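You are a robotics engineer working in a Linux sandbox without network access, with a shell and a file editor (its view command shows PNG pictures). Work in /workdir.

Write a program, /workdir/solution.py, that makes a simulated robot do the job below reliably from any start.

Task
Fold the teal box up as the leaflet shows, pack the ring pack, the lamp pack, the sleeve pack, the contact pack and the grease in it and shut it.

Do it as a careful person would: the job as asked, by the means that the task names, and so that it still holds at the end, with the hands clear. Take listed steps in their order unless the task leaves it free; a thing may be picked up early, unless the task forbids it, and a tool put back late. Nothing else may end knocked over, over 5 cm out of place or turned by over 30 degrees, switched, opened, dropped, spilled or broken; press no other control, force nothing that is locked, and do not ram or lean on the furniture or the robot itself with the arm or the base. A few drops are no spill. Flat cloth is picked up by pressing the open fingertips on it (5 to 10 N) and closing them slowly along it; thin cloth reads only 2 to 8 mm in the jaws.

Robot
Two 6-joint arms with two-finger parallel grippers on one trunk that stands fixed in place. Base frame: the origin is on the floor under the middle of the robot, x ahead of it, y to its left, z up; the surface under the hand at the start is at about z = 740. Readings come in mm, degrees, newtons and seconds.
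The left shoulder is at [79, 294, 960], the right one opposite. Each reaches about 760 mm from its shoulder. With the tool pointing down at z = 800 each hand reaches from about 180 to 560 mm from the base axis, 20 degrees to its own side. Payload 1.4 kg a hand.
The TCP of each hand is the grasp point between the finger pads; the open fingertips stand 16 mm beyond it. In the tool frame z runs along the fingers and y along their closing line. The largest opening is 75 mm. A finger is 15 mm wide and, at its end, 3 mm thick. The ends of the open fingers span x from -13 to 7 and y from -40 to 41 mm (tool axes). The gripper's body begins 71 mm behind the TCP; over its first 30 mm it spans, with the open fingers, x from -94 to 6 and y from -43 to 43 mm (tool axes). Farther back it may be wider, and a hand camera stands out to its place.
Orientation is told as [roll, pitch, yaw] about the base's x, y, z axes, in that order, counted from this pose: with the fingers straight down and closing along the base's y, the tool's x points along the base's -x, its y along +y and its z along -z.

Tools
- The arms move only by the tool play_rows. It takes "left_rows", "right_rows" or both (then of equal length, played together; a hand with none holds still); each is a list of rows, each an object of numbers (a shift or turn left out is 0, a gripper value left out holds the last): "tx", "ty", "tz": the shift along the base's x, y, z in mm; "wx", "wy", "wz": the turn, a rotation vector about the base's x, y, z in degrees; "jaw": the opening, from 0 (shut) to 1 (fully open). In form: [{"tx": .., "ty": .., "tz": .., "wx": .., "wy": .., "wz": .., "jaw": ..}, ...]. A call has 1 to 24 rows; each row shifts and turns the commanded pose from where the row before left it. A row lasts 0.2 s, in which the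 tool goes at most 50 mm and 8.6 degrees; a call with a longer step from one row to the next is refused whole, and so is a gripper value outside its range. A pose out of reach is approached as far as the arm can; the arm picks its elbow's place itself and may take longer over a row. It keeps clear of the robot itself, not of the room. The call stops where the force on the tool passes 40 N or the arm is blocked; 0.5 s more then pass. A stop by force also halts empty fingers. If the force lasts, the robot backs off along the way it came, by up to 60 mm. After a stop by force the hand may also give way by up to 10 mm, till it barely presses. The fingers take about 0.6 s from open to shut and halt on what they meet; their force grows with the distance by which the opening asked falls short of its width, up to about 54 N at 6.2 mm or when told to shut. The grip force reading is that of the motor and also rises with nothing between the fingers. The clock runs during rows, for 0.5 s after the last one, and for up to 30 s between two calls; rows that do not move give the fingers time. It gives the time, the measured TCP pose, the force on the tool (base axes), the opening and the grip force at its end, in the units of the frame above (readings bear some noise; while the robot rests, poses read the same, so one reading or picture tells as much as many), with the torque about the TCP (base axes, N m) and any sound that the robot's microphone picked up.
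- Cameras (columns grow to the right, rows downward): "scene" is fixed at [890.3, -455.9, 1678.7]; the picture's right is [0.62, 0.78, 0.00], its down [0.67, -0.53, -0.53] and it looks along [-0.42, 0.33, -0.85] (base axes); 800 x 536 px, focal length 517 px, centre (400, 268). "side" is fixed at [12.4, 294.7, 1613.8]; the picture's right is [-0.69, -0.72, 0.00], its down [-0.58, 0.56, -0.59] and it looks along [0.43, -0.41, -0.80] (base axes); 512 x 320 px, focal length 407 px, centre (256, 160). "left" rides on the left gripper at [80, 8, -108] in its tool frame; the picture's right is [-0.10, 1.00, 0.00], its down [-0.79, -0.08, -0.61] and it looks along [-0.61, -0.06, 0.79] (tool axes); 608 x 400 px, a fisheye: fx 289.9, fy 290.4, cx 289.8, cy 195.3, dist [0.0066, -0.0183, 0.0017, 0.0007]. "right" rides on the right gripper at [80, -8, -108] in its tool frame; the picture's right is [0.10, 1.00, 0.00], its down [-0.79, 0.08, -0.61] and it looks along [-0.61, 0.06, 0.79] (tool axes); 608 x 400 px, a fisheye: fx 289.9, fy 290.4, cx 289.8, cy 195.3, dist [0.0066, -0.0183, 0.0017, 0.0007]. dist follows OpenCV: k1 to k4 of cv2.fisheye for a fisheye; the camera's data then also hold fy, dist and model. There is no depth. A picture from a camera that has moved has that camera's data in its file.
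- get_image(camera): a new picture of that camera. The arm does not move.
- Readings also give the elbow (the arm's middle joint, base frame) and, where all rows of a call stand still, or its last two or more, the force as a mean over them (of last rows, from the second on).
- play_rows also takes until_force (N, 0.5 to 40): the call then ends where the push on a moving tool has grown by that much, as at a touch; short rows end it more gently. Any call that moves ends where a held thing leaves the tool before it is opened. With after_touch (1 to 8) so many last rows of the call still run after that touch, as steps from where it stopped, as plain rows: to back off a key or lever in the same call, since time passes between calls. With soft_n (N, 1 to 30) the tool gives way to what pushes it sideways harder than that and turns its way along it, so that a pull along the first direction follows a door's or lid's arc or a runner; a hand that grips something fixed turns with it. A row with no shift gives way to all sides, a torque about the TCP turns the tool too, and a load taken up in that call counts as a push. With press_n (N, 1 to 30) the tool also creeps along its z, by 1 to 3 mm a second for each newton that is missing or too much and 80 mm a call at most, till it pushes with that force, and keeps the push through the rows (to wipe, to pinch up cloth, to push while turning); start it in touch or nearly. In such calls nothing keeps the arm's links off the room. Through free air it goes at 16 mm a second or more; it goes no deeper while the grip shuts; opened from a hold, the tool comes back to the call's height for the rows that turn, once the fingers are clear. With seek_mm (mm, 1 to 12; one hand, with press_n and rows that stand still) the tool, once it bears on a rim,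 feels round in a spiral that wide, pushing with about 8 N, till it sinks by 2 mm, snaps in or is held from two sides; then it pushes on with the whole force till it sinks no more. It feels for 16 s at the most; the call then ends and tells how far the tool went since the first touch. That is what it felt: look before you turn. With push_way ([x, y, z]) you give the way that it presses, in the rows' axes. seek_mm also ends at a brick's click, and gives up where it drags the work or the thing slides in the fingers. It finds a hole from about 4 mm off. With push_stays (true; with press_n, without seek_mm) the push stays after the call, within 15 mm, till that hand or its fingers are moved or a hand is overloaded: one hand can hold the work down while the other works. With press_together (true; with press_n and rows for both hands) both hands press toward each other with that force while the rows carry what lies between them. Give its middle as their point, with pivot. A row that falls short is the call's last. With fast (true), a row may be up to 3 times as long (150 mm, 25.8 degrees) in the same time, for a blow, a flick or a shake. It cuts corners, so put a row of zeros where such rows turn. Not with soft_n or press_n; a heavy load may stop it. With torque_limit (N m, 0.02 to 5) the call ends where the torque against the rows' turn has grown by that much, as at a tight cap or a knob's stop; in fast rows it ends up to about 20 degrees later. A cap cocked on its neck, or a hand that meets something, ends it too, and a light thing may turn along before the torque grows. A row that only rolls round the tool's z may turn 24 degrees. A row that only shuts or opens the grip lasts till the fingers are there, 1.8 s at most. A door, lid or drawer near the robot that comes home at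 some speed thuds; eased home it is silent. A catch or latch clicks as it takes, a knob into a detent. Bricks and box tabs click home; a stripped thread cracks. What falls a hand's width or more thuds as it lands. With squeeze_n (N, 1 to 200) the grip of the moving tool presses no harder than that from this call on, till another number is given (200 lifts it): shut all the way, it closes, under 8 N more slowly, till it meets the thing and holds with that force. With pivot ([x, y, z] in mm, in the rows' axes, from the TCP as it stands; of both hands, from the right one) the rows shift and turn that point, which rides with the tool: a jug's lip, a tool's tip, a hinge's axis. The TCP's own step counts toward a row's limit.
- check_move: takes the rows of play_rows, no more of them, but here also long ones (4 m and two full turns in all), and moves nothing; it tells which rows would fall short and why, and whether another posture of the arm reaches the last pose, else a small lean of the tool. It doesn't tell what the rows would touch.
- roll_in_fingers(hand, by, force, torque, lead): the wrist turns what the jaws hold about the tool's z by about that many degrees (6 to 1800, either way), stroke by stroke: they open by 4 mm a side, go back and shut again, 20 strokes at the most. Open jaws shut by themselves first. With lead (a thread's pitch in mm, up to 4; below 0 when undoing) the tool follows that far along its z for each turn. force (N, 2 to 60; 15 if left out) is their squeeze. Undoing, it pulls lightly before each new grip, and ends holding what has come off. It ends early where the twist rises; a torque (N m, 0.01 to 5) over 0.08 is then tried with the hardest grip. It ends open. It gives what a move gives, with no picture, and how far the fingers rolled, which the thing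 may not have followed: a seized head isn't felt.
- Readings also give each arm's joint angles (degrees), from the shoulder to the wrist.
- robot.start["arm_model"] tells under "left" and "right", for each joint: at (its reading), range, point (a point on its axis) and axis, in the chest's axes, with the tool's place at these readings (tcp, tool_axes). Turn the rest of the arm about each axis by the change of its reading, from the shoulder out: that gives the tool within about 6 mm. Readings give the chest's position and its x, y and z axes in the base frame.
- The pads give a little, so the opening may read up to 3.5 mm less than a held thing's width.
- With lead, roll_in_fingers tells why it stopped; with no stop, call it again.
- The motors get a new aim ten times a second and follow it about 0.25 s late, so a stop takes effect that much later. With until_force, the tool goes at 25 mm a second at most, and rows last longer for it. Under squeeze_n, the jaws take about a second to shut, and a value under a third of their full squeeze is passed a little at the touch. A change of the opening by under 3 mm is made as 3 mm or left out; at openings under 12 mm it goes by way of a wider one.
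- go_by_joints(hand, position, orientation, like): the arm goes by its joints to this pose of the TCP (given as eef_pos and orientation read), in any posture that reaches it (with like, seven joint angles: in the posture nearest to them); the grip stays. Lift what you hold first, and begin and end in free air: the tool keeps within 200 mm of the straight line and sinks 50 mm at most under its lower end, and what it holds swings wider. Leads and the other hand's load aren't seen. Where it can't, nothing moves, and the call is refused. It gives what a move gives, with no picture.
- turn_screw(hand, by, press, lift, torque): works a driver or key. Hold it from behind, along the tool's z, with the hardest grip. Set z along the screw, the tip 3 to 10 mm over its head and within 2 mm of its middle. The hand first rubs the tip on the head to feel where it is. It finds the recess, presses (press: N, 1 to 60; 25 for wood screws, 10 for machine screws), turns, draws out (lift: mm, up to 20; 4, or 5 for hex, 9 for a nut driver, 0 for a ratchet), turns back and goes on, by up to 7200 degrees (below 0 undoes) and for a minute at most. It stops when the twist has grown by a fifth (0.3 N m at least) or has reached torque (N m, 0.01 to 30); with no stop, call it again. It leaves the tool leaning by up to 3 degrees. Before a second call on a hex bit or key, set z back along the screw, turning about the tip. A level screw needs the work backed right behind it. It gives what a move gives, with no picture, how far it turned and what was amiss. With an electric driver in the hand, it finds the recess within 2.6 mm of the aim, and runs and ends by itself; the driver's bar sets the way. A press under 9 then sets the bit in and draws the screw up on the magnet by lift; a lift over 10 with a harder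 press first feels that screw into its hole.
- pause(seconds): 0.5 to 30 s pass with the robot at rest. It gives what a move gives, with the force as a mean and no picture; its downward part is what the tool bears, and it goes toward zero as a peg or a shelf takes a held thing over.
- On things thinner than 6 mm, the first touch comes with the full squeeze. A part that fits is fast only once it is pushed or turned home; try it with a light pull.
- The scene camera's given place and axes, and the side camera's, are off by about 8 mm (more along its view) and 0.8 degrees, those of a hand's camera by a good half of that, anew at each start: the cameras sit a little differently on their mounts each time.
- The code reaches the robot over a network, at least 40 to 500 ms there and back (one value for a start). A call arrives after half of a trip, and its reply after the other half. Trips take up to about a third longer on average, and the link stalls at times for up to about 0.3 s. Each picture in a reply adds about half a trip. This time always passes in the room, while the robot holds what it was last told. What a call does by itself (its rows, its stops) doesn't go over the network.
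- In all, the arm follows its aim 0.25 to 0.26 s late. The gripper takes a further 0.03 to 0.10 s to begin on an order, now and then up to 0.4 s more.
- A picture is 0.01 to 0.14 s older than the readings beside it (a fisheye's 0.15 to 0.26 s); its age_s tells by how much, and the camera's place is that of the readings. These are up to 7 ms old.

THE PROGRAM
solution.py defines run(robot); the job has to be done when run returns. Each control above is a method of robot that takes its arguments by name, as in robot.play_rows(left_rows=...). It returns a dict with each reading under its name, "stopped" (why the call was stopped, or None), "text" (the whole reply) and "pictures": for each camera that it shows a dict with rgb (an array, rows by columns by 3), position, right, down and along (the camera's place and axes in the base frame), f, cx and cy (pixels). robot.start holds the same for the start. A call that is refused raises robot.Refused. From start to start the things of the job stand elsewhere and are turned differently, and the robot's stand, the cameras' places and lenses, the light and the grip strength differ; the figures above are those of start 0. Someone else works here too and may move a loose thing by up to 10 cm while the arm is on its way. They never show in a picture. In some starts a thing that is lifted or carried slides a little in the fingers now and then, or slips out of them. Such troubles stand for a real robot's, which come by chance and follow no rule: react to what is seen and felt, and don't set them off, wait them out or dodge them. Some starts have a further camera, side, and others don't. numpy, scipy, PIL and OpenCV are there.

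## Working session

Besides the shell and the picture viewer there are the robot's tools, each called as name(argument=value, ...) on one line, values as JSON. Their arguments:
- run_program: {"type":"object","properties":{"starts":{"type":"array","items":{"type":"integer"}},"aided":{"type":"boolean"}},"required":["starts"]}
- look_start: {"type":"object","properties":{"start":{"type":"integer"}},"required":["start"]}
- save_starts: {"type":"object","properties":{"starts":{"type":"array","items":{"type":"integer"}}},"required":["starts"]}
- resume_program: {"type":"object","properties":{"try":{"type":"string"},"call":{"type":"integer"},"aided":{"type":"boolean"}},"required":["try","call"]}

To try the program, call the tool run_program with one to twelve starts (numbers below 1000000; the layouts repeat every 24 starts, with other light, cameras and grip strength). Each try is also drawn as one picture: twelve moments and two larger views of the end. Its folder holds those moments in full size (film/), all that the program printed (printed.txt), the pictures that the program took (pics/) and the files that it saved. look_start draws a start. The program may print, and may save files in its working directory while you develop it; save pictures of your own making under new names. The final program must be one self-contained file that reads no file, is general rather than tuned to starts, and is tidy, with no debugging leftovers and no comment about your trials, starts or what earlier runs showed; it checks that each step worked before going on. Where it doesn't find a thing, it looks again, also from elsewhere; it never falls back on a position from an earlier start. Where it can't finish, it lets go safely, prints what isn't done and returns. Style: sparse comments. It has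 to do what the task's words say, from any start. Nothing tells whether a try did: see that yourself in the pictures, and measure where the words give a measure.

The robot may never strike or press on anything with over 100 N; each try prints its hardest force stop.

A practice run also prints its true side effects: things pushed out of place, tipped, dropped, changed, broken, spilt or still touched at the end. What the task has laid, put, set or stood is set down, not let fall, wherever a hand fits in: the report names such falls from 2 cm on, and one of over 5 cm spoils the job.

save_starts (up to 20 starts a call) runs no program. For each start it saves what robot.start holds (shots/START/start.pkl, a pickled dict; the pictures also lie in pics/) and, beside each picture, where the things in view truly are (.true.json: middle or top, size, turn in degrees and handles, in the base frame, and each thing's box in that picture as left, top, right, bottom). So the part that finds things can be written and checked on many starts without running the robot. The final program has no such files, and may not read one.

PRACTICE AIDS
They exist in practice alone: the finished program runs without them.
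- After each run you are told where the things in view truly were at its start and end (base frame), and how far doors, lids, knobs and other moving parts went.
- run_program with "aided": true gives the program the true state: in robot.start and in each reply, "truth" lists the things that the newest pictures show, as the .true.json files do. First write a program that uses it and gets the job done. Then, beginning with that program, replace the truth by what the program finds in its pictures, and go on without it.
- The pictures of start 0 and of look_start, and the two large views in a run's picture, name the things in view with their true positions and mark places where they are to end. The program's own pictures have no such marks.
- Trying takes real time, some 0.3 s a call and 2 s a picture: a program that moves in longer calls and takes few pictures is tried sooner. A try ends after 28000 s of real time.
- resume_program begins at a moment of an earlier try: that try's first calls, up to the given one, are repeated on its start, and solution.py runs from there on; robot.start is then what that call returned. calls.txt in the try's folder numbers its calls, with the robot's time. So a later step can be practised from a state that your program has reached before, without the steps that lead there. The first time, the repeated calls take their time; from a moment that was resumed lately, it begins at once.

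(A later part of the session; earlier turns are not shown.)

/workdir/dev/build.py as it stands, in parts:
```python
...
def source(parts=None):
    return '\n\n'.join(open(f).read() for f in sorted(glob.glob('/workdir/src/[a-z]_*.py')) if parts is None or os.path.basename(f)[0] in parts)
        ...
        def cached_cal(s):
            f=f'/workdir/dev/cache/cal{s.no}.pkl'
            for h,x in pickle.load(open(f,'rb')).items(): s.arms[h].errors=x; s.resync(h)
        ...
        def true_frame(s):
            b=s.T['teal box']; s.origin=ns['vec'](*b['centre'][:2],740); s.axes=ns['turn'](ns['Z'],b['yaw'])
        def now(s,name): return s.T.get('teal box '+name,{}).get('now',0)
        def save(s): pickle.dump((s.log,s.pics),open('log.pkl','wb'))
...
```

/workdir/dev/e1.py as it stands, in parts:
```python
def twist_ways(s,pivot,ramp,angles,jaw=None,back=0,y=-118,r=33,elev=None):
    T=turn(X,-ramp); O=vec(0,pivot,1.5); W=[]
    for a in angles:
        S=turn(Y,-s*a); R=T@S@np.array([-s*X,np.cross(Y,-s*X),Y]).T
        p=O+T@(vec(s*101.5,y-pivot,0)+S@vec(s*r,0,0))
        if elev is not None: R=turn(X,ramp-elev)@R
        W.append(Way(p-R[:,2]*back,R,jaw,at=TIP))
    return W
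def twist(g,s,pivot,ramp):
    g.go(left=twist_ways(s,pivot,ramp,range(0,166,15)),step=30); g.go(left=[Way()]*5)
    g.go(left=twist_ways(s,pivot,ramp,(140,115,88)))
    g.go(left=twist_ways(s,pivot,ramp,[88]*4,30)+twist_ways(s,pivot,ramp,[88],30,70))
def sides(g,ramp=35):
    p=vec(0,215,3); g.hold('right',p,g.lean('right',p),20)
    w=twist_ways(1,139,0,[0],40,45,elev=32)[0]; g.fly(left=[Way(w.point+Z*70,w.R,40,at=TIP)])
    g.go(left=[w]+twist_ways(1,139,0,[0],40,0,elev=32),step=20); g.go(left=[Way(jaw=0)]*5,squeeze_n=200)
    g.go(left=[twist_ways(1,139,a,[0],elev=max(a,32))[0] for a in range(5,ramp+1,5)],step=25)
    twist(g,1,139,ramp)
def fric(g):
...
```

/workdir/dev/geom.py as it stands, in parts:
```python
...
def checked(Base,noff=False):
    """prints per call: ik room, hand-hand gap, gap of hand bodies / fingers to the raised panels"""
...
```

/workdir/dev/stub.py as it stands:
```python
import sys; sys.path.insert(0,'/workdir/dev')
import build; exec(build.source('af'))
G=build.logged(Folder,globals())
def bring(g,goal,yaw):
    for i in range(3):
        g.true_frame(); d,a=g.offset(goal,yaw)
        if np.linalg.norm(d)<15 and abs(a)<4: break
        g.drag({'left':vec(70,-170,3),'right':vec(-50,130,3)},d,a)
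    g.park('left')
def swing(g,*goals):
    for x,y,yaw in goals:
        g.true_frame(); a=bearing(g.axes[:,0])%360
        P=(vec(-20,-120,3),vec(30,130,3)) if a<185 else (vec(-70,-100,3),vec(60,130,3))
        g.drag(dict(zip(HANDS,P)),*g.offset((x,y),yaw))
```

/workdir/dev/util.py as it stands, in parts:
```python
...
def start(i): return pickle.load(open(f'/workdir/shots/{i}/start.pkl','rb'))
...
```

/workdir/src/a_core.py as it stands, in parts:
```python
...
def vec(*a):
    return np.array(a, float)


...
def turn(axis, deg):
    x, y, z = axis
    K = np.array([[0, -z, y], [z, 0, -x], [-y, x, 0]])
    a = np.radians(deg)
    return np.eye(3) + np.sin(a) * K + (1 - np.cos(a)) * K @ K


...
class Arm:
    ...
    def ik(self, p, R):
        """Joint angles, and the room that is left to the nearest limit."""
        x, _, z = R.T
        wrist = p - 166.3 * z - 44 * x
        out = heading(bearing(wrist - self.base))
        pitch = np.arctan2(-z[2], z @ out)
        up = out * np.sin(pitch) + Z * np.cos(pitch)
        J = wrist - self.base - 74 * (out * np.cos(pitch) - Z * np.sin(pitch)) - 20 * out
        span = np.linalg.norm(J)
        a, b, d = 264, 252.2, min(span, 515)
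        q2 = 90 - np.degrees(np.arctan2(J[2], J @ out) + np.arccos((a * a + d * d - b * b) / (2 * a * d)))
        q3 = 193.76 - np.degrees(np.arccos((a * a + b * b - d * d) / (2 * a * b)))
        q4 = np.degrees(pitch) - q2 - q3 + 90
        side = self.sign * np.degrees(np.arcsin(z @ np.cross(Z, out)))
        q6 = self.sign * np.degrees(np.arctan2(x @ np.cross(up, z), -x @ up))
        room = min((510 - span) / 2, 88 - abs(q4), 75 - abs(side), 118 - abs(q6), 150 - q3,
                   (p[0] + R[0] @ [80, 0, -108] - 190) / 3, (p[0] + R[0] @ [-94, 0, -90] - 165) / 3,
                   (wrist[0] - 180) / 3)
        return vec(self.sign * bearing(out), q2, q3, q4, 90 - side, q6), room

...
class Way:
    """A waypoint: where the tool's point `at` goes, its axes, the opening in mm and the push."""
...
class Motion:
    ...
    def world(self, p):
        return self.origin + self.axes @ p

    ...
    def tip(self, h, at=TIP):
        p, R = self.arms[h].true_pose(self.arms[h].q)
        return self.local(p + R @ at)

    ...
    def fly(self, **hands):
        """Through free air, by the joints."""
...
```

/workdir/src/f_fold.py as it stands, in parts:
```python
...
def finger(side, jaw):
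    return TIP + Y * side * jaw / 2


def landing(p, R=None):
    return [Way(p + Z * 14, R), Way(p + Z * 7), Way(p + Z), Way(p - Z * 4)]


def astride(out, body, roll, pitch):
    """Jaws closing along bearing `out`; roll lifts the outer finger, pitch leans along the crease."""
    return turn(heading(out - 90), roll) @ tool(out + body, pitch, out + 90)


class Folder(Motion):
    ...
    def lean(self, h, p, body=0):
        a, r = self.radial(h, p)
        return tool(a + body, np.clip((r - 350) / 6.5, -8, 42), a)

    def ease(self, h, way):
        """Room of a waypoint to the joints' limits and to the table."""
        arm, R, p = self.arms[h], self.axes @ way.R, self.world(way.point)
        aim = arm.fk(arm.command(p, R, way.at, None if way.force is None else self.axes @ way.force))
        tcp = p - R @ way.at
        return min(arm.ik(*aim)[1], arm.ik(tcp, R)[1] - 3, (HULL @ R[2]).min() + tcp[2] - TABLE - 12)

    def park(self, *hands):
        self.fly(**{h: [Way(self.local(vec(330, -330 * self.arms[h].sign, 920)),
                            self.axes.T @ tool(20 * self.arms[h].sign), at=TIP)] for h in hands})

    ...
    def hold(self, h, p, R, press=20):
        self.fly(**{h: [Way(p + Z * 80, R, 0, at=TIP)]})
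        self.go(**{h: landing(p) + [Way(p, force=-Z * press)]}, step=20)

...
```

View /workdir/start0/pics/000_scene.png

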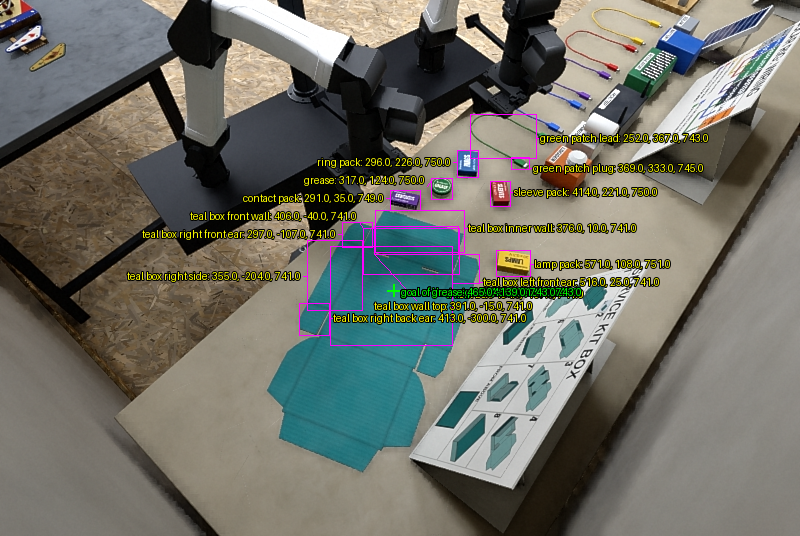

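```bash
cd /workdir; cat > solution.py <<'E'
exec(open('/workdir/dev/stub.py').read()); exec(open('/workdir/dev/e1.py').read())
def run(robot):
    g=G(robot); g.cached_cal()
    try:
        if g.no==80:
            bring(g,(428,-170),190); g.true_frame(); sides(g)
        else:
            bring(g,(470,-170),185); g.true_frame(); fric(g)
    except Trouble: pass
    finally: g.save()
E
cd dev; cat > t.py <<'E'
import build,geom,time
exec(build.source('af')); exec(open('e1.py').read()); np.set_printoptions(precision=1,suppress=True)
G=geom.checked(Folder,True)
g=G(); g.park('left','right'); g.put(428,-170,190); sides(g)
g=G(); g.park('left','right'); g.put(470,-170,185); fric(g)
E
python3 t.py | cut -c1-40 | paste - - -
```

```text
park  t=2 room 15 gap 999 body 270 ltabl	hold  t=3 room 32 gap 999 body 174 rtabl	go  t=6 room 48 gap 999 body 93 rtable
sides  t=10 room -8 gap 999 body 103 lta	go  t=13 room -8 gap 999 body 15 ltable	go  t=15 room 1 gap 999 body 15 ltable
go  t=17 room 1 gap 999 body 37 ltable	go  t=22 room 4 gap 999 body 156 ltable	go  t=24 room 21 gap 999 body 178 ltable
go  t=28 room 22 gap 999 body 155 ltable	go  t=30 room 32 gap 999 body 158 ltable	park  t=2 room 15 gap 999 body 270 ltabl
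hold  t=3 room 26 gap 999 body 167 rtabl	go  t=6 room 49 gap 999 body 87 rtable	fric  t=8 room 3 gap 999 body 154 ltable
go  t=12 room 5 gap 999 body 74 ltable	go a=0 t=13 room 6 gap 999 body 74 ltabl	go a=3 t=14 room 5 gap 999 body 92 ltabl
go a=7 t=15 room 3 gap 999 body 116 ltab	go a=12 t=17 room -0 gap 999 body 125 lt	go a=18 t=18 room -3 gap 999 body 155 lt
go a=25 t=20 room -3 gap 999 body 188 lt	go a=33 t=21 room -3 gap 999 body 219 lt	go a=42 t=23 room -5 gap 999 body 246 lt
go  t=24 room -9 gap 999 body 278 ltable		
```

run_program(starts=[8,80], aided=true)

```text
start 8: the program ran to its end; ended at 38 s after 18 calls; force stops 0; side effects: kitbox lid is still touched; picture: runs/033_start8/film.png
truly, at the start (base frame, mm): teal box middle [505.0, 21.0, 741.0], turned 161.0 degrees; ring pack middle [612.0, 309.0, 750.0], turned -54.0 degrees; teal box inside top [505.0, 19.0, 743.0], turned 161.0 degrees; lamp pack middle [536.0, 373.0, 751.0], turned -38.0 degrees; sleeve pack middle [393.0, 244.0, 750.0], turned -137.0 degrees; contact pack middle [462.0, 310.0, 749.0], turned 155.0 degrees; grease middle [301.0, 219.0, 750.0], turned -89.0 degrees; teal box right back ear middle [347.0, -43.0, 741.0], turned to 0.0 degrees (shut 90.0, open 0.0); teal box right side middle [384.0, 63.0, 741.0], turned to 0.0 degrees (shut 90.0, open 0.0); teal box right lid wing middle [320.0, -152.0, 741.0], turned to 0.0 degrees (shut 90.0, open 0.0); teal box right front ear middle [422.0, 169.0, 741.0], turned to -0.0 degrees (shut 90.0, open 0.0); teal box back wall middle [468.0, -86.0, 741.0], turned to -0.0 degrees (shut 90.0, open 0.0); green patch lead middle [287.0, 473.0, 743.0]; green patch plug middle [405.0, 439.0, 745.0],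 turned -78.0 degrees; teal box lid middle [432.0, -188.0, 741.0], turned to 0.0 degrees (shut 90.0, open 0.0); teal box front wall middle [543.0, 128.0, 741.0], turned to -0.0 degrees (shut 90.0, open 0.0)
truly, at the end (base frame, mm): teal box middle [470.0, -172.0, 742.0], turned -177.0 degrees; ring pack middle [612.0, 309.0, 750.0], turned -54.0 degrees; teal box inside top [470.0, -173.0, 743.0], turned -177.0 degrees; lamp pack middle [536.0, 373.0, 751.0], turned -38.0 degrees; sleeve pack middle [393.0, 244.0, 750.0], turned -137.0 degrees; contact pack middle [462.0, 310.0, 749.0], turned 155.0 degrees; grease middle [301.0, 219.0, 750.0], turned -89.0 degrees; teal box lid middle [482.0, -393.0, 741.0], turned to 0.1 degrees (shut 90.0, open 0.0); teal box back wall middle [476.0, -285.0, 742.0], turned to -0.1 degrees (shut 90.0, open 0.0); teal box right lid wing middle [365.0, -403.0, 742.0], turned to 0.1 degrees (shut 90.0, open 0.0); teal box lid flap middle [488.0, -496.0, 742.0], turned to 0.0 degrees (shut 90.0, open 0.0); teal box left lid wing middle [600.0, -389.0, 742.0], turned to 0.1 degrees (shut 90.0, open 0.0); teal box right back ear middle [348.0, -291.0, 742.0], turned to 1.1 degrees (shut 90.0, open 0.0); teal box left back ear middle [604.0, -277.0, 742.0], turned to 1.1 degrees (shut 90.0, open 0.0); teal box wall top middle [462.0, -29.0, 742.0], turned to 0.1 degrees (shut 90.0, open 0.0); teal box inner wall middle [460.0, 1.0, 742.0], turned to 0.0 degrees (shut 90.0, open 0.0)
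truly, parts that move: teal box right back ear turns from 90 (shut) to 0 (open) degrees: 0 at the start, 0 to 1.1 on the way, 1.1 at the end; teal box right side turns from 90 (shut) to 0 (open) degrees: 0 at the start, 0 to 0 on the way, -0 at the end; teal box right lid wing turns from 90 (shut) to 0 (open) degrees: 0 at the start, 0 to 0.1 on the way, 0.1 at the end; teal box right front ear turns from 90 (shut) to 0 (open) degrees: -0 at the start, -0 to 0.1 on the way, 0.1 at the end; teal box back wall turns from 90 (shut) to 0 (open) degrees: -0 at the start, -0.1 to 0.4 on the way, -0.1 at the end; teal box lid turns from 90 (shut) to 0 (open) degrees: 0 at the start, 0 to 0.5 on the way, 0.1 at the end; teal box front wall turns from 90 (shut) to 0 (open) degrees: -0 at the start, -0 to 0.9 on the way, 0.3 at the end; teal box inner wall turns from 90 (shut) to 0 (open) degrees: -0 at the start, -0 to 0.1 on the way, 0 at the end

start 80: the program ran to its end; ended at 34 s after 12 calls; force stops 0; side effects: kitbox lid is still touched; picture: runs/033_start80/film.png
truly, at the start (base frame, mm): teal box middle [505.0, 21.0, 741.0], turned 161.0 degrees; ring pack middle [612.0, 309.0, 750.0], turned -54.0 degrees; teal box inside top [505.0, 19.0, 743.0], turned 161.0 degrees; lamp pack middle [536.0, 373.0, 751.0], turned -38.0 degrees; sleeve pack middle [393.0, 244.0, 750.0], turned -137.0 degrees; contact pack middle [462.0, 310.0, 749.0], turned 155.0 degrees; grease middle [301.0, 219.0, 750.0], turned -89.0 degrees; teal box right back ear middle [347.0, -43.0, 741.0], turned to 0.0 degrees (shut 90.0, open 0.0); teal box right side middle [384.0, 63.0, 741.0], turned to 0.0 degrees (shut 90.0, open 0.0); teal box right lid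 wing middle [320.0, -152.0, 741.0], turned to 0.0 degrees (shut 90.0, open 0.0); teal box back wall middle [468.0, -86.0, 741.0], turned to -0.0 degrees (shut 90.0, open 0.0); teal box right front ear middle [422.0, 169.0, 741.0], turned to -0.0 degrees (shut 90.0, open 0.0); teal box lid middle [432.0, -188.0, 741.0], turned to 0.0 degrees (shut 90.0, open 0.0); green patch lead middle [287.0, 473.0, 743.0]; green patch plug middle [405.0, 439.0, 745.0], turned -78.0 degrees; teal box front wall middle [543.0, 128.0, 741.0], turned to -0.0 degrees (shut 90.0, open 0.0)
truly, at the end (base frame, mm): teal box middle [433.0, -168.0, 742.0], turned -171.0 degrees; ring pack middle [612.0, 309.0, 750.0], turned -54.0 degrees; teal box inside top [433.0, -170.0, 743.0], turned -171.0 degrees; lamp pack middle [536.0, 373.0, 751.0], turned -38.0 degrees; sleeve pack middle [393.0, 244.0, 750.0], turned -137.0 degrees; contact pack middle [462.0, 310.0, 749.0], turned 155.0 degrees; grease middle [301.0, 219.0, 750.0], turned -89.0 degrees; teal box lid middle [467.0, -387.0, 741.0], turned to 0.0 degrees (shut 90.0, open 0.0); teal box right front ear middle [289.0, -77.0, 742.0], turned to 0.0 degrees (shut 90.0, open 0.0); teal box back wall middle [450.0, -280.0, 741.0], turned to -0.0 degrees (shut 90.0, open 0.0); teal box lid flap middle [483.0, -489.0, 741.0], turned to 0.0 degrees (shut 90.0, open 0.0); teal box right lid wing middle [351.0, -409.0, 742.0], turned to 0.1 degrees (shut 90.0, open 0.0); teal box left lid wing middle [584.0, -372.0, 742.0], turned to 0.1 degrees (shut 90.0, open 0.0); teal box inner wall middle [406.0, 2.0, 742.0], turned to 0.0 degrees (shut 90.0, open 0.0); teal box wall top middle [410.0, -27.0, 742.0], turned to -0.0 degrees (shut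 90.0, open 0.0); teal box front wall middle [415.0, -57.0, 742.0], turned to 0.0 degrees (shut 90.0, open 0.0)
truly, parts that move: teal box right back ear turns from 90 (shut) to 0 (open) degrees: 0 at the start, 0 to 0 on the way, 0 at the end; teal box right side turns from 90 (shut) to 0 (open) degrees: 0 at the start, 0 to 0 on the way, 0 at the end; teal box right lid wing turns from 90 (shut) to 0 (open) degrees: 0 at the start, 0 to 0.1 on the way, 0.1 at the end; teal box back wall turns from 90 (shut) to 0 (open) degrees: -0 at the start, -0 to -0 on the way, -0 at the end; teal box right front ear turns from 90 (shut) to 0 (open) degrees: -0 at the start, -0 to -0 on the way, 0 at the end; teal box lid turns from 90 (shut) to 0 (open) degrees: 0 at the start, 0 to 0 on the way, 0 at the end; teal box front wall turns from 90 (shut) to 0 (open) degrees: -0 at the start, -0 to -0 on the way, 0 at the end; teal box inner wall turns from 90 (shut) to 0 (open) degrees: -0 at the start, -0 to 0.1 on the way, 0 at the end
```

```bash
cd /workdir; cat runs/033_start*/out.txt | cut -c1-200
```

```text
#1 drag t=2 l[74 -170 54] e[4 0 1] F[3 0 -1] o0/41 r[-52 128 57] e[-2 -2 4] F[-3 -4 0] o0/41 | 505,21,161 
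#2 go t=8 l[108 126 4] e[-1 -2 -69] F[4 -2 0] o0/41 r[-134 331 0] e[10 4 -73] F[4 0 4] o0/41 | 466,-165,178 
#3 go t=9 l[109 127 69] e[-1 -1 -4] F[-9 4 -1] o0/42 r[-144 327 72] e[0 0 -1] F[5 2 -3] o0/41 | 466,-165,178 
#4 drag t=10 l[69 -172 51] e[-1 -2 -2] F[3 -3 0] o0/42 r[-51 132 54] e[-1 2 1] F[-5 -1 0] o0/41 | 466,-165,178 
#5 go t=14 l[91 -151 70] e[1 0 -3] F[-1 1 0] o0/41 r[-73 128 72] e[1 1 -1] F[-3 1 -2] o0/41 | 470,-172,183 
#6 park t=16 l[113 -510 179] e[-1 -1 -1] F[-6 1 1] o0/41 | 470,-172,183 
#7 hold t=18 r[-2 215 80] e[-2 0 -3] F[3 0 -1] o0/42 | 470,-172,183 
#8 go t=21 r[6 215 -5] e[6 0 -8] F[0 0 18] o0/42 | 470,-172,183 
#9 fric t=23 l[12 -216 76] e[12 -8 -4] F[3 -2 1] o40/0 | 470,-172,183 
#10 go t=27 l[1 -189 -2] e[1 9 -2] F[-3 -5 6] o40/2 | 470,-172,183 
#11 go a=0 t=29 l[7 -194 2] e[7 5 2] F[4 -5 0] o40/2 | 470,-172,183 t1 z743 F=1
#12 go a=3 t=30 l[7 -182 20] e[7 16 2] F[-1 1 0] o40/0 | 470,-172,183 F=0
#13 go a=7 t=31 l[8 -176 39] e[8 20 -2] F[3 -2 -2] o40/0 | 470,-172,183 
#14 go a=12 t=33 l[12 -173 72] e[12 18 2] F[3 -2 1] o40/0 | 470,-172,183 RBe=1
#15 go a=18 t=34 l[21 -172 96] e[21 10 -8] F[-4 2 -2] o40/0 | 470,-172,183 
#16 go a=25 t=35 l[32 -165 132] e[32 2 -11] F[-4 2 0] o40/0 | 470,-172,183 
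#17 go a=33 t=37 l[52 -158 150] e[52 -14 -34] F[5 -4 0] o40/0 | 470,-172,183 LBe=1
#18 go a=42 t=38 ['left hand out of reach, approached as far as the arm can: row 2 (row 2: joint 4 at its end (1 is at the shoulder); short by 11.0 mm and 1.0 degrees)'] l[59 -157 162] e[59 -45 -64] F
#1 drag t=2 l[72 -170 54] e[2 0 1] F[3 0 2] o0/42 r[-49 128 58] e[1 -2 5] F[-4 -4 0] o0/42 | 505,21,161 
#2 go t=8 l[172 171 2] e[2 10 -71] F[-4 -2 6] o0/42 r[-101 341 2] e[3 8 -71] F[-4 -6 8] o0/42 | 429,-156,181 
#3 go t=10 l[173 163 70] e[3 2 -3] F[3 -3 -2] o0/42 r[-103 334 70] e[1 1 -3] F[1 0 -1] o0/42 | 429,-157,181 
#4 drag t=11 l[70 -170 54] e[0 0 1] F[-6 6 -1] o0/42 r[-52 133 58] e[-2 3 5] F[-1 1 0] o0/43 | 429,-157,181 
#5 go t=15 l[103 -139 68] e[-1 -2 -5] F[0 -1 -1] o0/42 r[-70 136 70] e[3 2 -3] F[3 0 -2] o0/42 | 431,-165,186 
#6 drag t=16 l[69 -169 56] e[-1 1 3] F[2 -1 2] o0/42 r[-50 131 55] e[0 1 2] F[0 1 2] o0/42 | 431,-165,186 
#7 go t=20 l[91 -157 68] e[3 0 -5] F[1 -1 -1] o0/43 r[-57 132 70] e[0 1 -3] F[-6 1 -1] o0/42 | 433,-168,189 
#8 park t=23 l[48 -503 179] e[-1 0 -1] F[-6 1 0] o0/42 | 433,-168,189 
#9 hold t=24 r[-1 215 81] e[-1 0 -2] F[-6 2 -1] o0/42 | 433,-168,189 
#10 go t=27 r[1 215 -1] e[1 0 -4] F[-1 -1 19] o0/42 | 433,-168,189 
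#11 sides t=32 l[132 -157 96] e[-2 -1 1] F[-1 1 1] o40/0 | 433,-168,189 
#12 go t=34 ["left hand out of reach, approached as far as the arm can: row 6 (row 6: the arm would meet the robot's body; short by 14.0 mm and 0.0 degrees)"] l[135 -147 20] e[1 -29 19] F[0 -1 1] o40/
```

```bash
cd /workdir/dev
python3 - <<'E'
s=open('e1.py').read()
s=s[:s.index('def sides')]+'''
def ear(g,s,v,ramp=30):
    w=twist_ways(s,139,v,[0],36,45,elev=25)[0]; g.fly(left=[Way(w.point+Z*40,w.R,36,at=TIP)])
    g.go(left=[w]+twist_ways(s,139,v,[0],36,0,elev=25),step=20); g.go(left=[Way(jaw=0)]*5,squeeze_n=200)
    g.go(left=[twist_ways(s,139,a,[0],elev=max(a,25))[0] for a in np.linspace(v,ramp,5)],step=25)
    twist(g,s,139,ramp)
def fric(g,roll,H,top=40):
    e=vec(0,-198.5,0); O=vec(0,139,0); tip=lambda a:O+turn(X,-a)@(e-O)
    _,body,pitch=max((min(15,*(g.ease('left',Way(tip(a),astride(270,b,roll,p),force=Y*H,at=finger(-np.sign(b),40))) for a in(0,top)))-.2*abs(p),b,p) for b in(90,-90) for p in range(-24,25,4))
    print(_,body,pitch); R=astride(270,body,roll,pitch); at=finger(-np.sign(body),40)
    g.fly(left=[Way(e-Y*12+Z*80,R,40,at=at)])
    g.go(left=landing(e-Y*12)+[Way(e-Y*12,force=-Z*7),Way(e,force=-Z*7+Y*H),Way(e,force=-Z*7+Y*H)],step=12)
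    for a0,a1,n in((0,3,6),(3,10,6),(10,25,8),(25,top,8)):
        g.go(left=[Way(tip(a),force=turn(X,-a)@Y*H+Z) for a in np.linspace(a0,a1,n)],step=12)
        if g.now('lid')<a1*.3 and a1>5: g.go(left=[Way(tip(a1)+Z*40)]); return False
    g.go(left=[Way(tip(a),force=turn(X,-a)@Y*H) for a in np.linspace(top,12,8)]+[Way(tip(12)),Way(tip(12)-Y*30),Way(tip(12)-Y*60)])
    return True
'''
s=s.replace('y=-118','y=-121')
open('e1.py','w').write(s)
E
cat > ../solution.py <<'E'
exec(open('/workdir/dev/stub.py').read()); exec(open('/workdir/dev/e1.py').read())
def run(robot):
    g=G(robot); g.cached_cal()
    try:
        bring(g,(420,-140),188); g.true_frame(); p=vec(0,215,3); g.hold('right',p,g.lean('right',p),24)
        for roll,H in {8:[(-15,9),(-3,9),(-15,12)],80:[(-3,11),(-25,11),(-10,13)]}[g.no]:
            g.true_frame()
            if fric(g,roll,H): break
        else: return
        v=g.now('lid')-2; g.true_frame(); print('v',v)
    except Trouble: pass
    finally: g.save()
E
cat > t.py <<'E'
import build,geom,time
exec(build.source('af')); exec(open('e1.py').read()); np.set_printoptions(precision=1,suppress=True)
G=geom.checked(Folder,False); G.now=lambda s,n:90
g=G(); g.park('left','right'); g.put(420,-140,188); p=vec(0,215,3); g.hold('right',p,g.lean('right',p),24)
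fric(g,-15,9); fric(g,-3,11); ear(g,1,12); ear(g,-1,12)
E
python3 t.py | cut -c1-40 | paste - - -
```

```text
park  t=2 room 15 gap 999 body 270 ltabl	hold  t=3 room 31 gap 999 body 174 rtabl	go  t=6 room 43 gap 999 body 43 rtable
11.8 -90 -16	fric  t=9 room 26 gap 999 body 153 ltabl	go  t=14 room 26 gap 999 body 63 ltable
go  t=16 room 33 gap 999 body 78 ltable	go  t=18 room 35 gap 999 body 115 ltable	go  t=21 room 33 gap 999 body 156 ltable
go  t=23 room 20 gap 999 body 231 ltable	go  t=27 room 29 gap 999 body 143 ltable	3.173215919333227 -90 -24
fric  t=28 room 28 gap 999 body 139 ltab	go  t=33 room 23 gap 999 body 50 ltable	go  t=36 room 31 gap 999 body 68 ltable
go  t=38 room 32 gap 999 body 103 ltable	go  t=41 room 30 gap 999 body 144 ltable	go  t=43 room 11 gap 999 body 215 ltable
go  t=47 room 11 gap 999 body 128 ltable	ear  t=52 room -17 gap 999 body 52 ltabl	go  t=54 room -17 gap 999 body 56 ltable
go  t=56 room -8 gap 999 body 56 ltable	go  t=58 room -8 gap 999 body 56 ltable	go  t=63 room -0 gap 999 body 126 ltable
go  t=65 room 20 gap 999 body 151 ltable	go  t=68 room 21 gap 999 body 126 ltable	go  t=70 room 17 gap 999 body 129 ltable
ear  t=74 room 16 gap 999 body 121 ltabl	go  t=76 room 16 gap 999 body 63 ltable	go  t=78 room 19 gap 999 body 63 ltable
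go  t=80 room 19 gap 999 body 63 ltable	go  t=85 room 10 gap 999 body 130 ltable	go  t=87 room 10 gap 999 body 153 ltable
go  t=90 room 23 gap 999 body 129 ltable	go  t=92 room 25 gap 999 body 133 ltable	
```

```bash
cd /workdir/dev; cat > t.py <<'E'
import build,geom,time
exec(build.source('af')); exec(open('e1.py').read()); np.set_printoptions(precision=1,suppress=True)
G=geom.checked(Folder,False); g=G()
for yaw in (170,180,190,200):
  for x in (400,430,460):
    o=[]
    for y in (-140,-180,-220,-260):
        g.put(x,y,yaw); r=[]
        for s in (1,-1):
            W=twist_ways(s,139,12,[0],36,45,elev=25)+twist_ways(s,139,30,range(0,166,33))+twist_ways(s,139,30,[88],30,70)
            r.append(min(g.ease('left',w) for w in W))
        e=vec(0,-198.5,0); O=vec(0,139,0); tip=lambda a:O+turn(X,-a)@(e-O)
        f=max((min(15,*(g.ease('left',Way(tip(a),astride(270,b,-15,p),force=Y*9,at=finger(-np.sign(b),40))) for a in(0,36)))-.2*abs(p),b,p) for b in(90,-90) for p in range(-24,25,8))
        o.append('%3.0f %3.0f %3.0f'%(*r,f[0]))
    print(yaw,x,' | '.join(o))
E
python3 t.py
```

```text
170 400 -37 -29  12 | -23 -34  10 | -13 -41   3 |  -7 -49 -11
170 430 -42 -44  10 | -28 -49   6 | -18 -55  -6 | -11 -63 -19
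170 460 -46 -59   6 | -32 -63  -5 | -22 -69 -16 | -14 -76 -29
180 400 -19  -2  13 | -14  -4  12 |  -7 -11   9 |  -1 -20  -5
180 430 -13 -13  12 |  -8 -18  10 |  -2 -25   1 |   5 -33 -13
180 460 -13 -27  10 |  -6 -32   4 |  -0 -38  -8 |   4 -47 -19
190 400 -23  11  14 | -15  15  12 | -14  16  10 | -14   7   2
190 430 -18   9  13 | -11  11  10 |  -4   3   5 |  -4  -6  -1
190 460 -14   2  12 |  -7  -3   9 |   0 -11  -4 |   6 -19  -4
200 400 -25  19  15 | -25  25  15 | -25  27  13 | -25  29   2
200 430 -16  20  15 | -15  23  12 | -15  26  11 | -15  20  -3
200 460 -13  18  12 |  -5  21  10 |  -5  16   8 |  -5   7  -8
```

```bash
cd /workdir/dev; cat > t.py <<'E'
import build,geom,time
exec(build.source('af')); exec(open('e1.py').read()); np.set_printoptions(precision=0,suppress=True)
G=geom.checked(Folder,False); g=G(); g.put(440,-190,192)
for s in (1,-1):
    for w in twist_ways(s,139,12,[0],36,45,elev=25)+twist_ways(s,139,12,[0],36,0,elev=35)+twist_ways(s,139,30,range(0,166,55))+twist_ways(s,139,30,[88],30,70):
        R=g.axes@w.R; p=g.world(w.point)-R@w.at; q,r=g.arms['left'].ik(p,R); print(s,p,q,round(r))
E
python3 t.py
```

```text
1 [273. -51. 821.] [ 57.  35. 155. -73.  71. -99.] -5
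1 [282. -92. 805.] [  61.   33.  141.  -48.   76. -100.] 3
1 [ 288. -120.  880.] [ 62.  21. 137. -37.  76. -98.] 5
1 [ 304. -130.  903.] [ 58.  19. 123. -20.  73. -45.] 24
1 [ 334. -126.  906.] [ 49.  24. 112. -13.  65.   4.] 30
1 [ 352. -111.  887.] [ 41.  30. 114. -19.  59.  54.] 22
1 [310. -70. 943.] [ 48.   7. 125.  -8.  65. -18.] 25
-1 [536.   5. 821.] [16. 60. 79. -4. 37. 51.] 22
-1 [545. -36. 805.] [21. 66. 62. 13. 47. 49.] 20
-1 [551. -64. 880.] [23. 62. 58. 15. 45. 54.] 16
-1 [540. -80. 903.] [28. 55. 58. 18. 48.  4.] 16
-1 [511. -89. 906.] [ 33.  42.  81.   6.  53. -46.] 38
-1 [488. -82. 887.] [  36.   36.  103.  -11.   54. -100.] 18
-1 [510. -28. 943.] [ 26.  36.  81.  16.  47. -31.] 32
```

```bash
cd /workdir/dev; python3 - <<'E'
import pickle
s=pickle.load(open('../shots/0/start.pkl','rb'))
for j in s['arm_model']['left']['joints'] if 'joints' in s['arm_model']['left'] else s['arm_model']['left'].items(): print(j)
E
sed -i 's/36,45,elev=25)/36,30,elev=33)/; s/36,0,elev=25/36,0,elev=33/; s/max(a,25)/max(a,33)/; s/w.point+Z\*40/w.point+Z*25/' e1.py
sed -i 's/bring(g,(420,-140),188)/bring(g,(440,-195),192)/' ../solution.py
```

```text
('at', [16.08, 13.39, 0.0, 89.36, 76.47, 90.26, 16.2])
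('range', [[-148.0, 173.0], [-88.0, 118.0], [0.0, 0.0], [2.0, 175.0], [-88.0, 88.0], [2.0, 178.0], [-118.0, 118.0]])
('point', [[60.0, 300.0, -40.9], [79.2, 294.4, 0.0], [79.2, 294.4, 0.0], [138.0, 277.5, 256.8], [380.3, 207.6, 261.3], [419.2, 196.4, 187.8], [381.8, 207.4, 152.0]])
('axis', [[0.0, 0.0, -1.0], [0.277, 0.9609, 0.0], [0.0, 0.0, 0.0], [0.277, 0.9609, 0.0], [0.277, 0.9609, 0.0], [0.9608, -0.277, 0.0136], [-0.0143, -0.0006, 0.9999]])
('slides', [False, False, False, False, False, False, False])
('tcp', [339.7, 207.4, 20.4])
('tool_axes', [[-0.9999, -0.0022, -0.0143], [-0.0022, 1.0, 0.0006], [0.0143, 0.0006, -0.9999]])
```

run_program(starts=[8,80], aided=true)

```text
start 8: the program ran to its end; ended at 43 s after 15 calls; force stops 0; side effects: kitbox lid is still touched; picture: runs/034_start8/film.png
truly, at the start (base frame, mm): teal box middle [505.0, 21.0, 741.0], turned 161.0 degrees; ring pack middle [612.0, 309.0, 750.0], turned -54.0 degrees; teal box inside top [505.0, 19.0, 743.0], turned 161.0 degrees; lamp pack middle [536.0, 373.0, 751.0], turned -38.0 degrees; sleeve pack middle [393.0, 244.0, 750.0], turned -137.0 degrees; contact pack middle [462.0, 310.0, 749.0], turned 155.0 degrees; grease middle [301.0, 219.0, 750.0], turned -89.0 degrees; teal box right back ear middle [347.0, -43.0, 741.0], turned to 0.0 degrees (shut 90.0, open 0.0); teal box right side middle [384.0, 63.0, 741.0], turned to 0.0 degrees (shut 90.0, open 0.0); teal box right lid wing middle [320.0, -152.0, 741.0], turned to 0.0 degrees (shut 90.0, open 0.0); teal box right front ear middle [422.0, 169.0, 741.0], turned to -0.0 degrees (shut 90.0, open 0.0); teal box back wall middle [468.0, -86.0, 741.0], turned to -0.0 degrees (shut 90.0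, open 0.0); green patch lead middle [287.0, 473.0, 743.0]; green patch plug middle [405.0, 439.0, 745.0], turned -78.0 degrees; teal box lid middle [432.0, -188.0, 741.0], turned to 0.0 degrees (shut 90.0, open 0.0); teal box front wall middle [543.0, 128.0, 741.0], turned to -0.0 degrees (shut 90.0, open 0.0)
truly, at the end (base frame, mm): teal box middle [440.0, -196.0, 742.0], turned -170.0 degrees; ring pack middle [612.0, 309.0, 750.0], turned -54.0 degrees; teal box inside top [441.0, -197.0, 743.0], turned -170.0 degrees; lamp pack middle [536.0, 373.0, 751.0], turned -38.0 degrees; sleeve pack middle [393.0, 244.0, 750.0], turned -137.0 degrees; contact pack middle [462.0, 310.0, 749.0], turned 155.0 degrees; grease middle [301.0, 219.0, 750.0], turned -89.0 degrees; teal box lid middle [479.0, -414.0, 741.0], turned to 0.0 degrees (shut 90.0, open 0.0); teal box inner wall middle [410.0, -26.0, 742.0], turned to 0.1 degrees (shut 90.0, open 0.0); teal box wall top middle [415.0, -55.0, 742.0], turned to -0.1 degrees (shut 90.0, open 0.0); teal box front wall middle [420.0, -84.0, 742.0], turned to -0.2 degrees (shut 90.0, open 0.0); teal box back wall middle [460.0, -307.0, 741.0], turned to 0.1 degrees (shut 90.0, open 0.0); teal box right lid wing middle [364.0, -438.0, 742.0], turned to 0.1 degrees (shut 90.0, open 0.0); teal box lid flap middle [498.0, -515.0, 742.0], turned to 0.1 degrees (shut 90.0, open 0.0); teal box left lid wing middle [596.0, -396.0, 742.0], turned to 0.1 degrees (shut 90.0, open 0.0); teal box right front ear middle [294.0, -108.0, 742.0], turned to 0.0 degrees (shut 90.0, open 0.0)
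truly, parts that move: teal box right back ear turns from 90 (shut) to 0 (open) degrees: 0 at the start, 0 to 0.4 on the way, 0.4 at the end; teal box right side turns from 90 (shut) to 0 (open) degrees: 0 at the start, 0 to 0 on the way, -0 at the end; teal box right lid wing turns from 90 (shut) to 0 (open) degrees: 0 at the start, 0 to 0.1 on the way, 0.1 at the end; teal box right front ear turns from 90 (shut) to 0 (open) degrees: -0 at the start, -0 to -0 on the way, 0 at the end; teal box back wall turns from 90 (shut) to 0 (open) degrees: -0 at the start, -0 to 0.4 on the way, 0.1 at the end; teal box lid turns from 90 (shut) to 0 (open) degrees: 0 at the start, 0 to 0.4 on the way, 0 at the end; teal box front wall turns from 90 (shut) to 0 (open) degrees: -0 at the start, -0.2 to 3 on the way, -0.2 at the end; teal box inner wall turns from 90 (shut) to 0 (open) degrees: -0 at the start, -0 to 1.3 on the way, 0.1 at the end

start 80: the program ran to its end; ended at 68 s after 23 calls; force stops 0; side effects: kitbox lid is still touched; picture: runs/034_start80/film.png
truly, at the start (base frame, mm): teal box middle [505.0, 21.0, 741.0], turned 161.0 degrees; ring pack middle [612.0, 309.0, 750.0], turned -54.0 degrees; teal box inside top [505.0, 19.0, 743.0], turned 161.0 degrees; lamp pack middle [536.0, 373.0, 751.0], turned -38.0 degrees; sleeve pack middle [393.0, 244.0, 750.0], turned -137.0 degrees; contact pack middle [462.0, 310.0, 749.0], turned 155.0 degrees; grease middle [301.0, 219.0, 750.0], turned -89.0 degrees; teal box right back ear middle [347.0, -43.0, 741.0], turned to 0.0 degrees (shut 90.0, open 0.0); teal box right side middle [384.0, 63.0, 741.0], turned to 0.0 degrees (shut 90.0, open 0.0); teal box right lid wing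 middle [320.0, -152.0, 741.0], turned to 0.0 degrees (shut 90.0, open 0.0); teal box back wall middle [468.0, -86.0, 741.0], turned to -0.0 degrees (shut 90.0, open 0.0); teal box right front ear middle [422.0, 169.0, 741.0], turned to -0.0 degrees (shut 90.0, open 0.0); teal box lid middle [432.0, -188.0, 741.0], turned to 0.0 degrees (shut 90.0, open 0.0); green patch lead middle [287.0, 473.0, 743.0]; green patch plug middle [405.0, 439.0, 745.0], turned -78.0 degrees; teal box front wall middle [543.0, 128.0, 741.0], turned to -0.0 degrees (shut 90.0, open 0.0)
truly, at the end (base frame, mm): teal box middle [442.0, -194.0, 742.0], turned -172.0 degrees; ring pack middle [612.0, 309.0, 750.0], turned -54.0 degrees; teal box inside top [442.0, -196.0, 743.0], turned -172.0 degrees; lamp pack middle [536.0, 373.0, 751.0], turned -38.0 degrees; sleeve pack middle [393.0, 244.0, 750.0], turned -137.0 degrees; contact pack middle [462.0, 310.0, 749.0], turned 155.0 degrees; grease middle [301.0, 219.0, 750.0], turned -89.0 degrees; teal box lid middle [473.0, -413.0, 741.0], turned to 0.3 degrees (shut 90.0, open 0.0); teal box inner wall middle [418.0, -29.0, 772.0], turned to 1.0 degrees (shut 90.0, open 0.0); teal box back wall middle [458.0, -306.0, 742.0], turned to -0.4 degrees (shut 90.0, open 0.0); teal box wall top middle [422.0, -56.0, 761.0], turned to 0.9 degrees (shut 90.0, open 0.0); teal box lid flap middle [487.0, -516.0, 741.0], turned to 0.0 degrees (shut 90.0, open 0.0); teal box right lid wing middle [357.0, -433.0, 742.0], turned to 0.1 degrees (shut 90.0, open 0.0); teal box left lid wing middle [590.0, -400.0, 742.0], turned to 0.1 degrees (shut 90.0, open 0.0); teal box front wall middle [426.0, -84.0, 751.0], turned to 20.3 degrees (shut 90.0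, open 0.0); teal box right back ear middle [331.0, -323.0, 742.0], turned to 1.1 degrees (shut 90.0, open 0.0)
truly, parts that move: teal box right back ear turns from 90 (shut) to 0 (open) degrees: 0 at the start, 0 to 1.1 on the way, 1.1 at the end; teal box right side turns from 90 (shut) to 0 (open) degrees: 0 at the start, 0 to 0 on the way, -0 at the end; teal box right lid wing turns from 90 (shut) to 0 (open) degrees: 0 at the start, 0 to 0.1 on the way, 0.1 at the end; teal box back wall turns from 90 (shut) to 0 (open) degrees: -0 at the start, -0.4 to 2.8 on the way, -0.4 at the end; teal box right front ear turns from 90 (shut) to 0 (open) degrees: -0 at the start, -0 to -0 on the way, 0 at the end; teal box lid turns from 90 (shut) to 0 (open) degrees: 0 at the start, 0 to 0.9 on the way, 0.3 at the end; teal box front wall turns from 90 (shut) to 0 (open) degrees: -0 at the start, -0.3 to 50.6 on the way, 20.3 at the end; teal box inner wall turns from 90 (shut) to 0 (open) degrees: -0 at the start, -0.4 to 6.8 on the way, 1 at the end
```

```bash
cd /workdir; cat runs/034_start*/out.txt | grep -v -E 'drag|park' | cut -c1-160
```

```text
#2 go t=8 l[147 180 3] e[-3 -13 -70] F[2 -5 6] o0/41 r[-123 356 -1] e[9 4 -74] F[-2 -4 8] o0/41 | 438,-184,182 
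#3 go t=10 l[149 194 70] e[0 1 -3] F[-4 2 -2] o0/42 r[-133 353 73] e[-2 1 0] F[2 1 -1] o0/41 | 435,-189,183 
#5 go t=15 l[98 -145 71] e[2 0 -2] F[-6 7 -1] o0/41 r[-80 126 73] e[1 1 0] F[0 0 -1] o0/41 | 440,-196,190 
#7 hold t=19 r[-1 216 80] e[-1 1 -3] F[-8 3 -1] o0/41 | 440,-196,190 
#8 go t=22 r[5 214 -5] e[5 -1 -8] F[-1 0 21] o0/41 | 440,-196,190 
-0.08412824970408295 -90 -24
#9 fric t=24 l[-1 -208 80] e[-1 3 0] F[4 -4 0] o40/0 | 440,-196,190 
#10 go t=29 l[5 -193 1] e[5 6 1] F[3 -12 8] o41/3 | 440,-196,190 
#11 go t=32 l[5 -191 15] e[5 7 -2] F[2 -8 -2] o41/4 | 440,-196,190 t1 z743 F=3 I=1 T=2
#12 go t=34 l[-3 -136 83] e[-3 57 25] F[1 -3 0] o40/0 | 440,-196,190 F=0 I=0 T=0
#13 go t=35 l[3 -193 94] e[3 0 -4] F[3 -2 -1] o40/0 | 440,-196,190 
-8.233902262259221 90 -20
#14 fric t=40 ['left hand out of reach, approached as far as the arm can: row 23 (row 23: joint 6 at its end (1 is at the shoulder); short by 1.0 mm and 3.0 deg
#15 go t=43 ['left hand out of reach, approached as far as the arm can: row 8 (row 8: joint 6 at its end (1 is at the shoulder); short by 7.0 mm and 1.0 degrees
#2 go t=8 l[150 179 2] e[0 -14 -71] F[0 -5 7] o0/42 r[-123 350 2] e[8 -2 -71] F[6 -2 9] o0/42 | 442,-169,182 
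#3 go t=10 l[150 193 71] e[0 0 -2] F[-1 -1 -4] o0/42 r[-129 352 70] e[2 1 -3] F[1 0 0] o0/42 | 438,-177,183 
#5 go t=15 l[100 -132 68] e[0 -1 -5] F[0 -1 -1] o0/42 r[-73 141 70] e[3 1 -3] F[7 0 -2] o0/42 | 439,-192,189 
#7 hold t=20 r[-1 215 80] e[-1 0 -3] F[-6 2 -1] o0/42 | 439,-192,189 
#8 go t=23 r[2 215 -2] e[2 0 -5] F[-1 0 21] o0/42 | 439,-192,189 
-11.438179090429415 90 -20
#9 fric t=27 ['left hand out of reach, approached as far as the arm can: row 19 (row 19: joint 6 at its end (1 is at the shoulder); short by 25.0 mm and 8.0 deg
#10 go t=33 l[9 -171 3] e[9 28 3] F[2 -8 6] o41/4 | 439,-192,189 
#11 go t=35 l[7 -169 18] e[7 29 0] F[2 -8 -1] o41/4 | 440,-193,189 t2 z745 B=1 F=2 Lid=1
#12 go t=37 l[0 -121 85] e[0 73 27] F[2 -4 1] o40/0 | 440,-193,189 B=0 F=0 Lid=0
#13 go t=39 l[1 -191 93] e[1 2 -5] F[-1 2 1] o40/0 | 440,-193,189 RBe=1
11.0 -90 -20
#14 fric t=44 l[0 -211 76] e[0 -1 -4] F[-1 1 2] o40/0 | 440,-193,189 
#15 go t=50 l[8 -191 2] e[8 8 2] F[2 -13 7] o41/3 | 440,-193,189 
#16 go t=52 l[6 -188 20] e[6 10 2] F[0 -9 0] o41/4 | 440,-193,188 F=4 I=5 T=5
#17 go t=54 l[-6 -129 96] e[-6 64 38] F[-1 -1 -2] o40/0 | 440,-193,188 F=0 I=1 T=0
#18 go t=55 l[2 -193 95] e[2 0 -4] F[-3 4 -2] o40/0 | 440,-193,188 
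-8.193207901939548 -90 -24
#19 fric t=57 l[0 -211 83] e[0 0 3] F[1 -2 0] o40/0 | 440,-193,188 
#20 go t=62 l[9 -187 0] e[9 11 0] F[3 -15 6] o41/6 | 440,-193,188 I=0
#21 go t=64 l[6 -185 17] e[6 13 -1] F[5 -15 0] o41/5 | 441,-194,188 F=4 I=4 T=4
#22 go t=66 l[1 -126 84] e[1 67 26] F[4 -6 0] o40/1 | 442,-194,188 t3 z746 B=3 F=51 I=7 T=8
#23 go t=68 l[1 -192 97] e[1 1 -2] F[1 -1 -1] o40/0 | 442,-194,188 B=0 F=20 I=1 T=1
```

```bash
cd /workdir/dev
sed -i 's/150 - q3/165 - q3/' ../src/a_core.py
python3 - <<'E'
s=open('e1.py').read()
s=s[:s.index('def fric')]+'''
def fric(g,roll,H,n,top=45):
    e=vec(0,-198.5,0); O=vec(0,-87,0); tip=lambda a:O+turn(X,-a)@(e-O)
    _,body,pitch=max((min(10,*(g.ease('left',Way(tip(a),astride(270,b,roll,p),force=Y*f,at=finger(-np.sign(b),40))) for a,f in((0,H),(top,4))))-.4*abs(p),b,p) for b in(-90,) for p in range(-24,25,4))
    print(_,body,pitch); R=astride(270,body,roll,pitch); at=finger(-np.sign(body),40)
    g.fly(left=[Way(e-Y*12+Z*80,R,40,at=at)])
    g.go(left=landing(e-Y*12)+[Way(e-Y*12,force=-Z*8),Way(e,force=-Z*8+Y*7)],step=12)
    g.go(left=[Way(e,force=-Z*8+Y*H)],right=[Way(force=-Z*24-Y*(H-9))],step=12)
    A=np.r_[np.linspace(0,14,n),20,26,32,38,top]
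    g.go(left=[Way(tip(a),force=turn(X,-a)@Y*np.interp(a,(12,30),(H,4))) for a in A],right=[Way(force=-Z*24-Y*(H-9))]*(n+1)+[Way(force=-Z*24)])
    ok=g.now('front wall')>15
    g.go(left=[Way(tip(top)-Y*40-Z*30),Way(tip(top)-Y*90-Z*30)] if ok else [Way(tip(top)+Z*20)])
    return ok
'''
open('e1.py','w').write(s)
E
cat > ../solution.py <<'E'
exec(open('/workdir/dev/stub.py').read()); exec(open('/workdir/dev/e1.py').read())
def run(robot):
    g=G(robot); g.cached_cal()
    try:
        bring(g,(440,-195),192); g.true_frame(); p=vec(0,200,3); g.hold('right',p,g.lean('right',p),24)
        for v in {8:[(-10,14,4)]*3,80:[(-10,14,10)]*3,56:[(-2,16,6)]*3,104:[(-20,16,6)]*3}[g.no]:
            g.true_frame()
            if fric(g,*v): break
    except Trouble: pass
    finally: g.save()
E
cat > t.py <<'E'
import build,geom,time
exec(build.source('af')); exec(open('e1.py').read()); np.set_printoptions(precision=1,suppress=True)
G=geom.checked(Folder,False); G.now=lambda s,n:90; G.quiet=True
g=G(); g.park('left','right'); g.put(440,-195,190); p=vec(0,200,3); g.hold('right',p,g.lean('right',p),24)
fric(g,-10,14,4); fric(g,-2,16,6); fric(g,-20,16,6); ear(g,1,5); ear(g,-1,5); print(g.worst)
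E
python3 t.py | cut -c1-60
```

```text
9.151363246365037 -90 0
5.199999999999999 -90 -12
10.0 -90 0
ear  t=51 room 4 gap 999 body 24 ltable
go  t=53 room 4 gap 999 body 40 ltable
go  t=55 room 5 gap 999 body 40 ltable
go  t=57 room 5 gap 999 body 40 ltable
go  t=63 room 7 gap 999 body 127 ltable
go  t=80 room 5 gap 999 body 46 ltable
go  t=85 room 6 gap 999 body 131 ltable
[np.float64(3.5770273245701674), 999, np.float64(24.05968032
```

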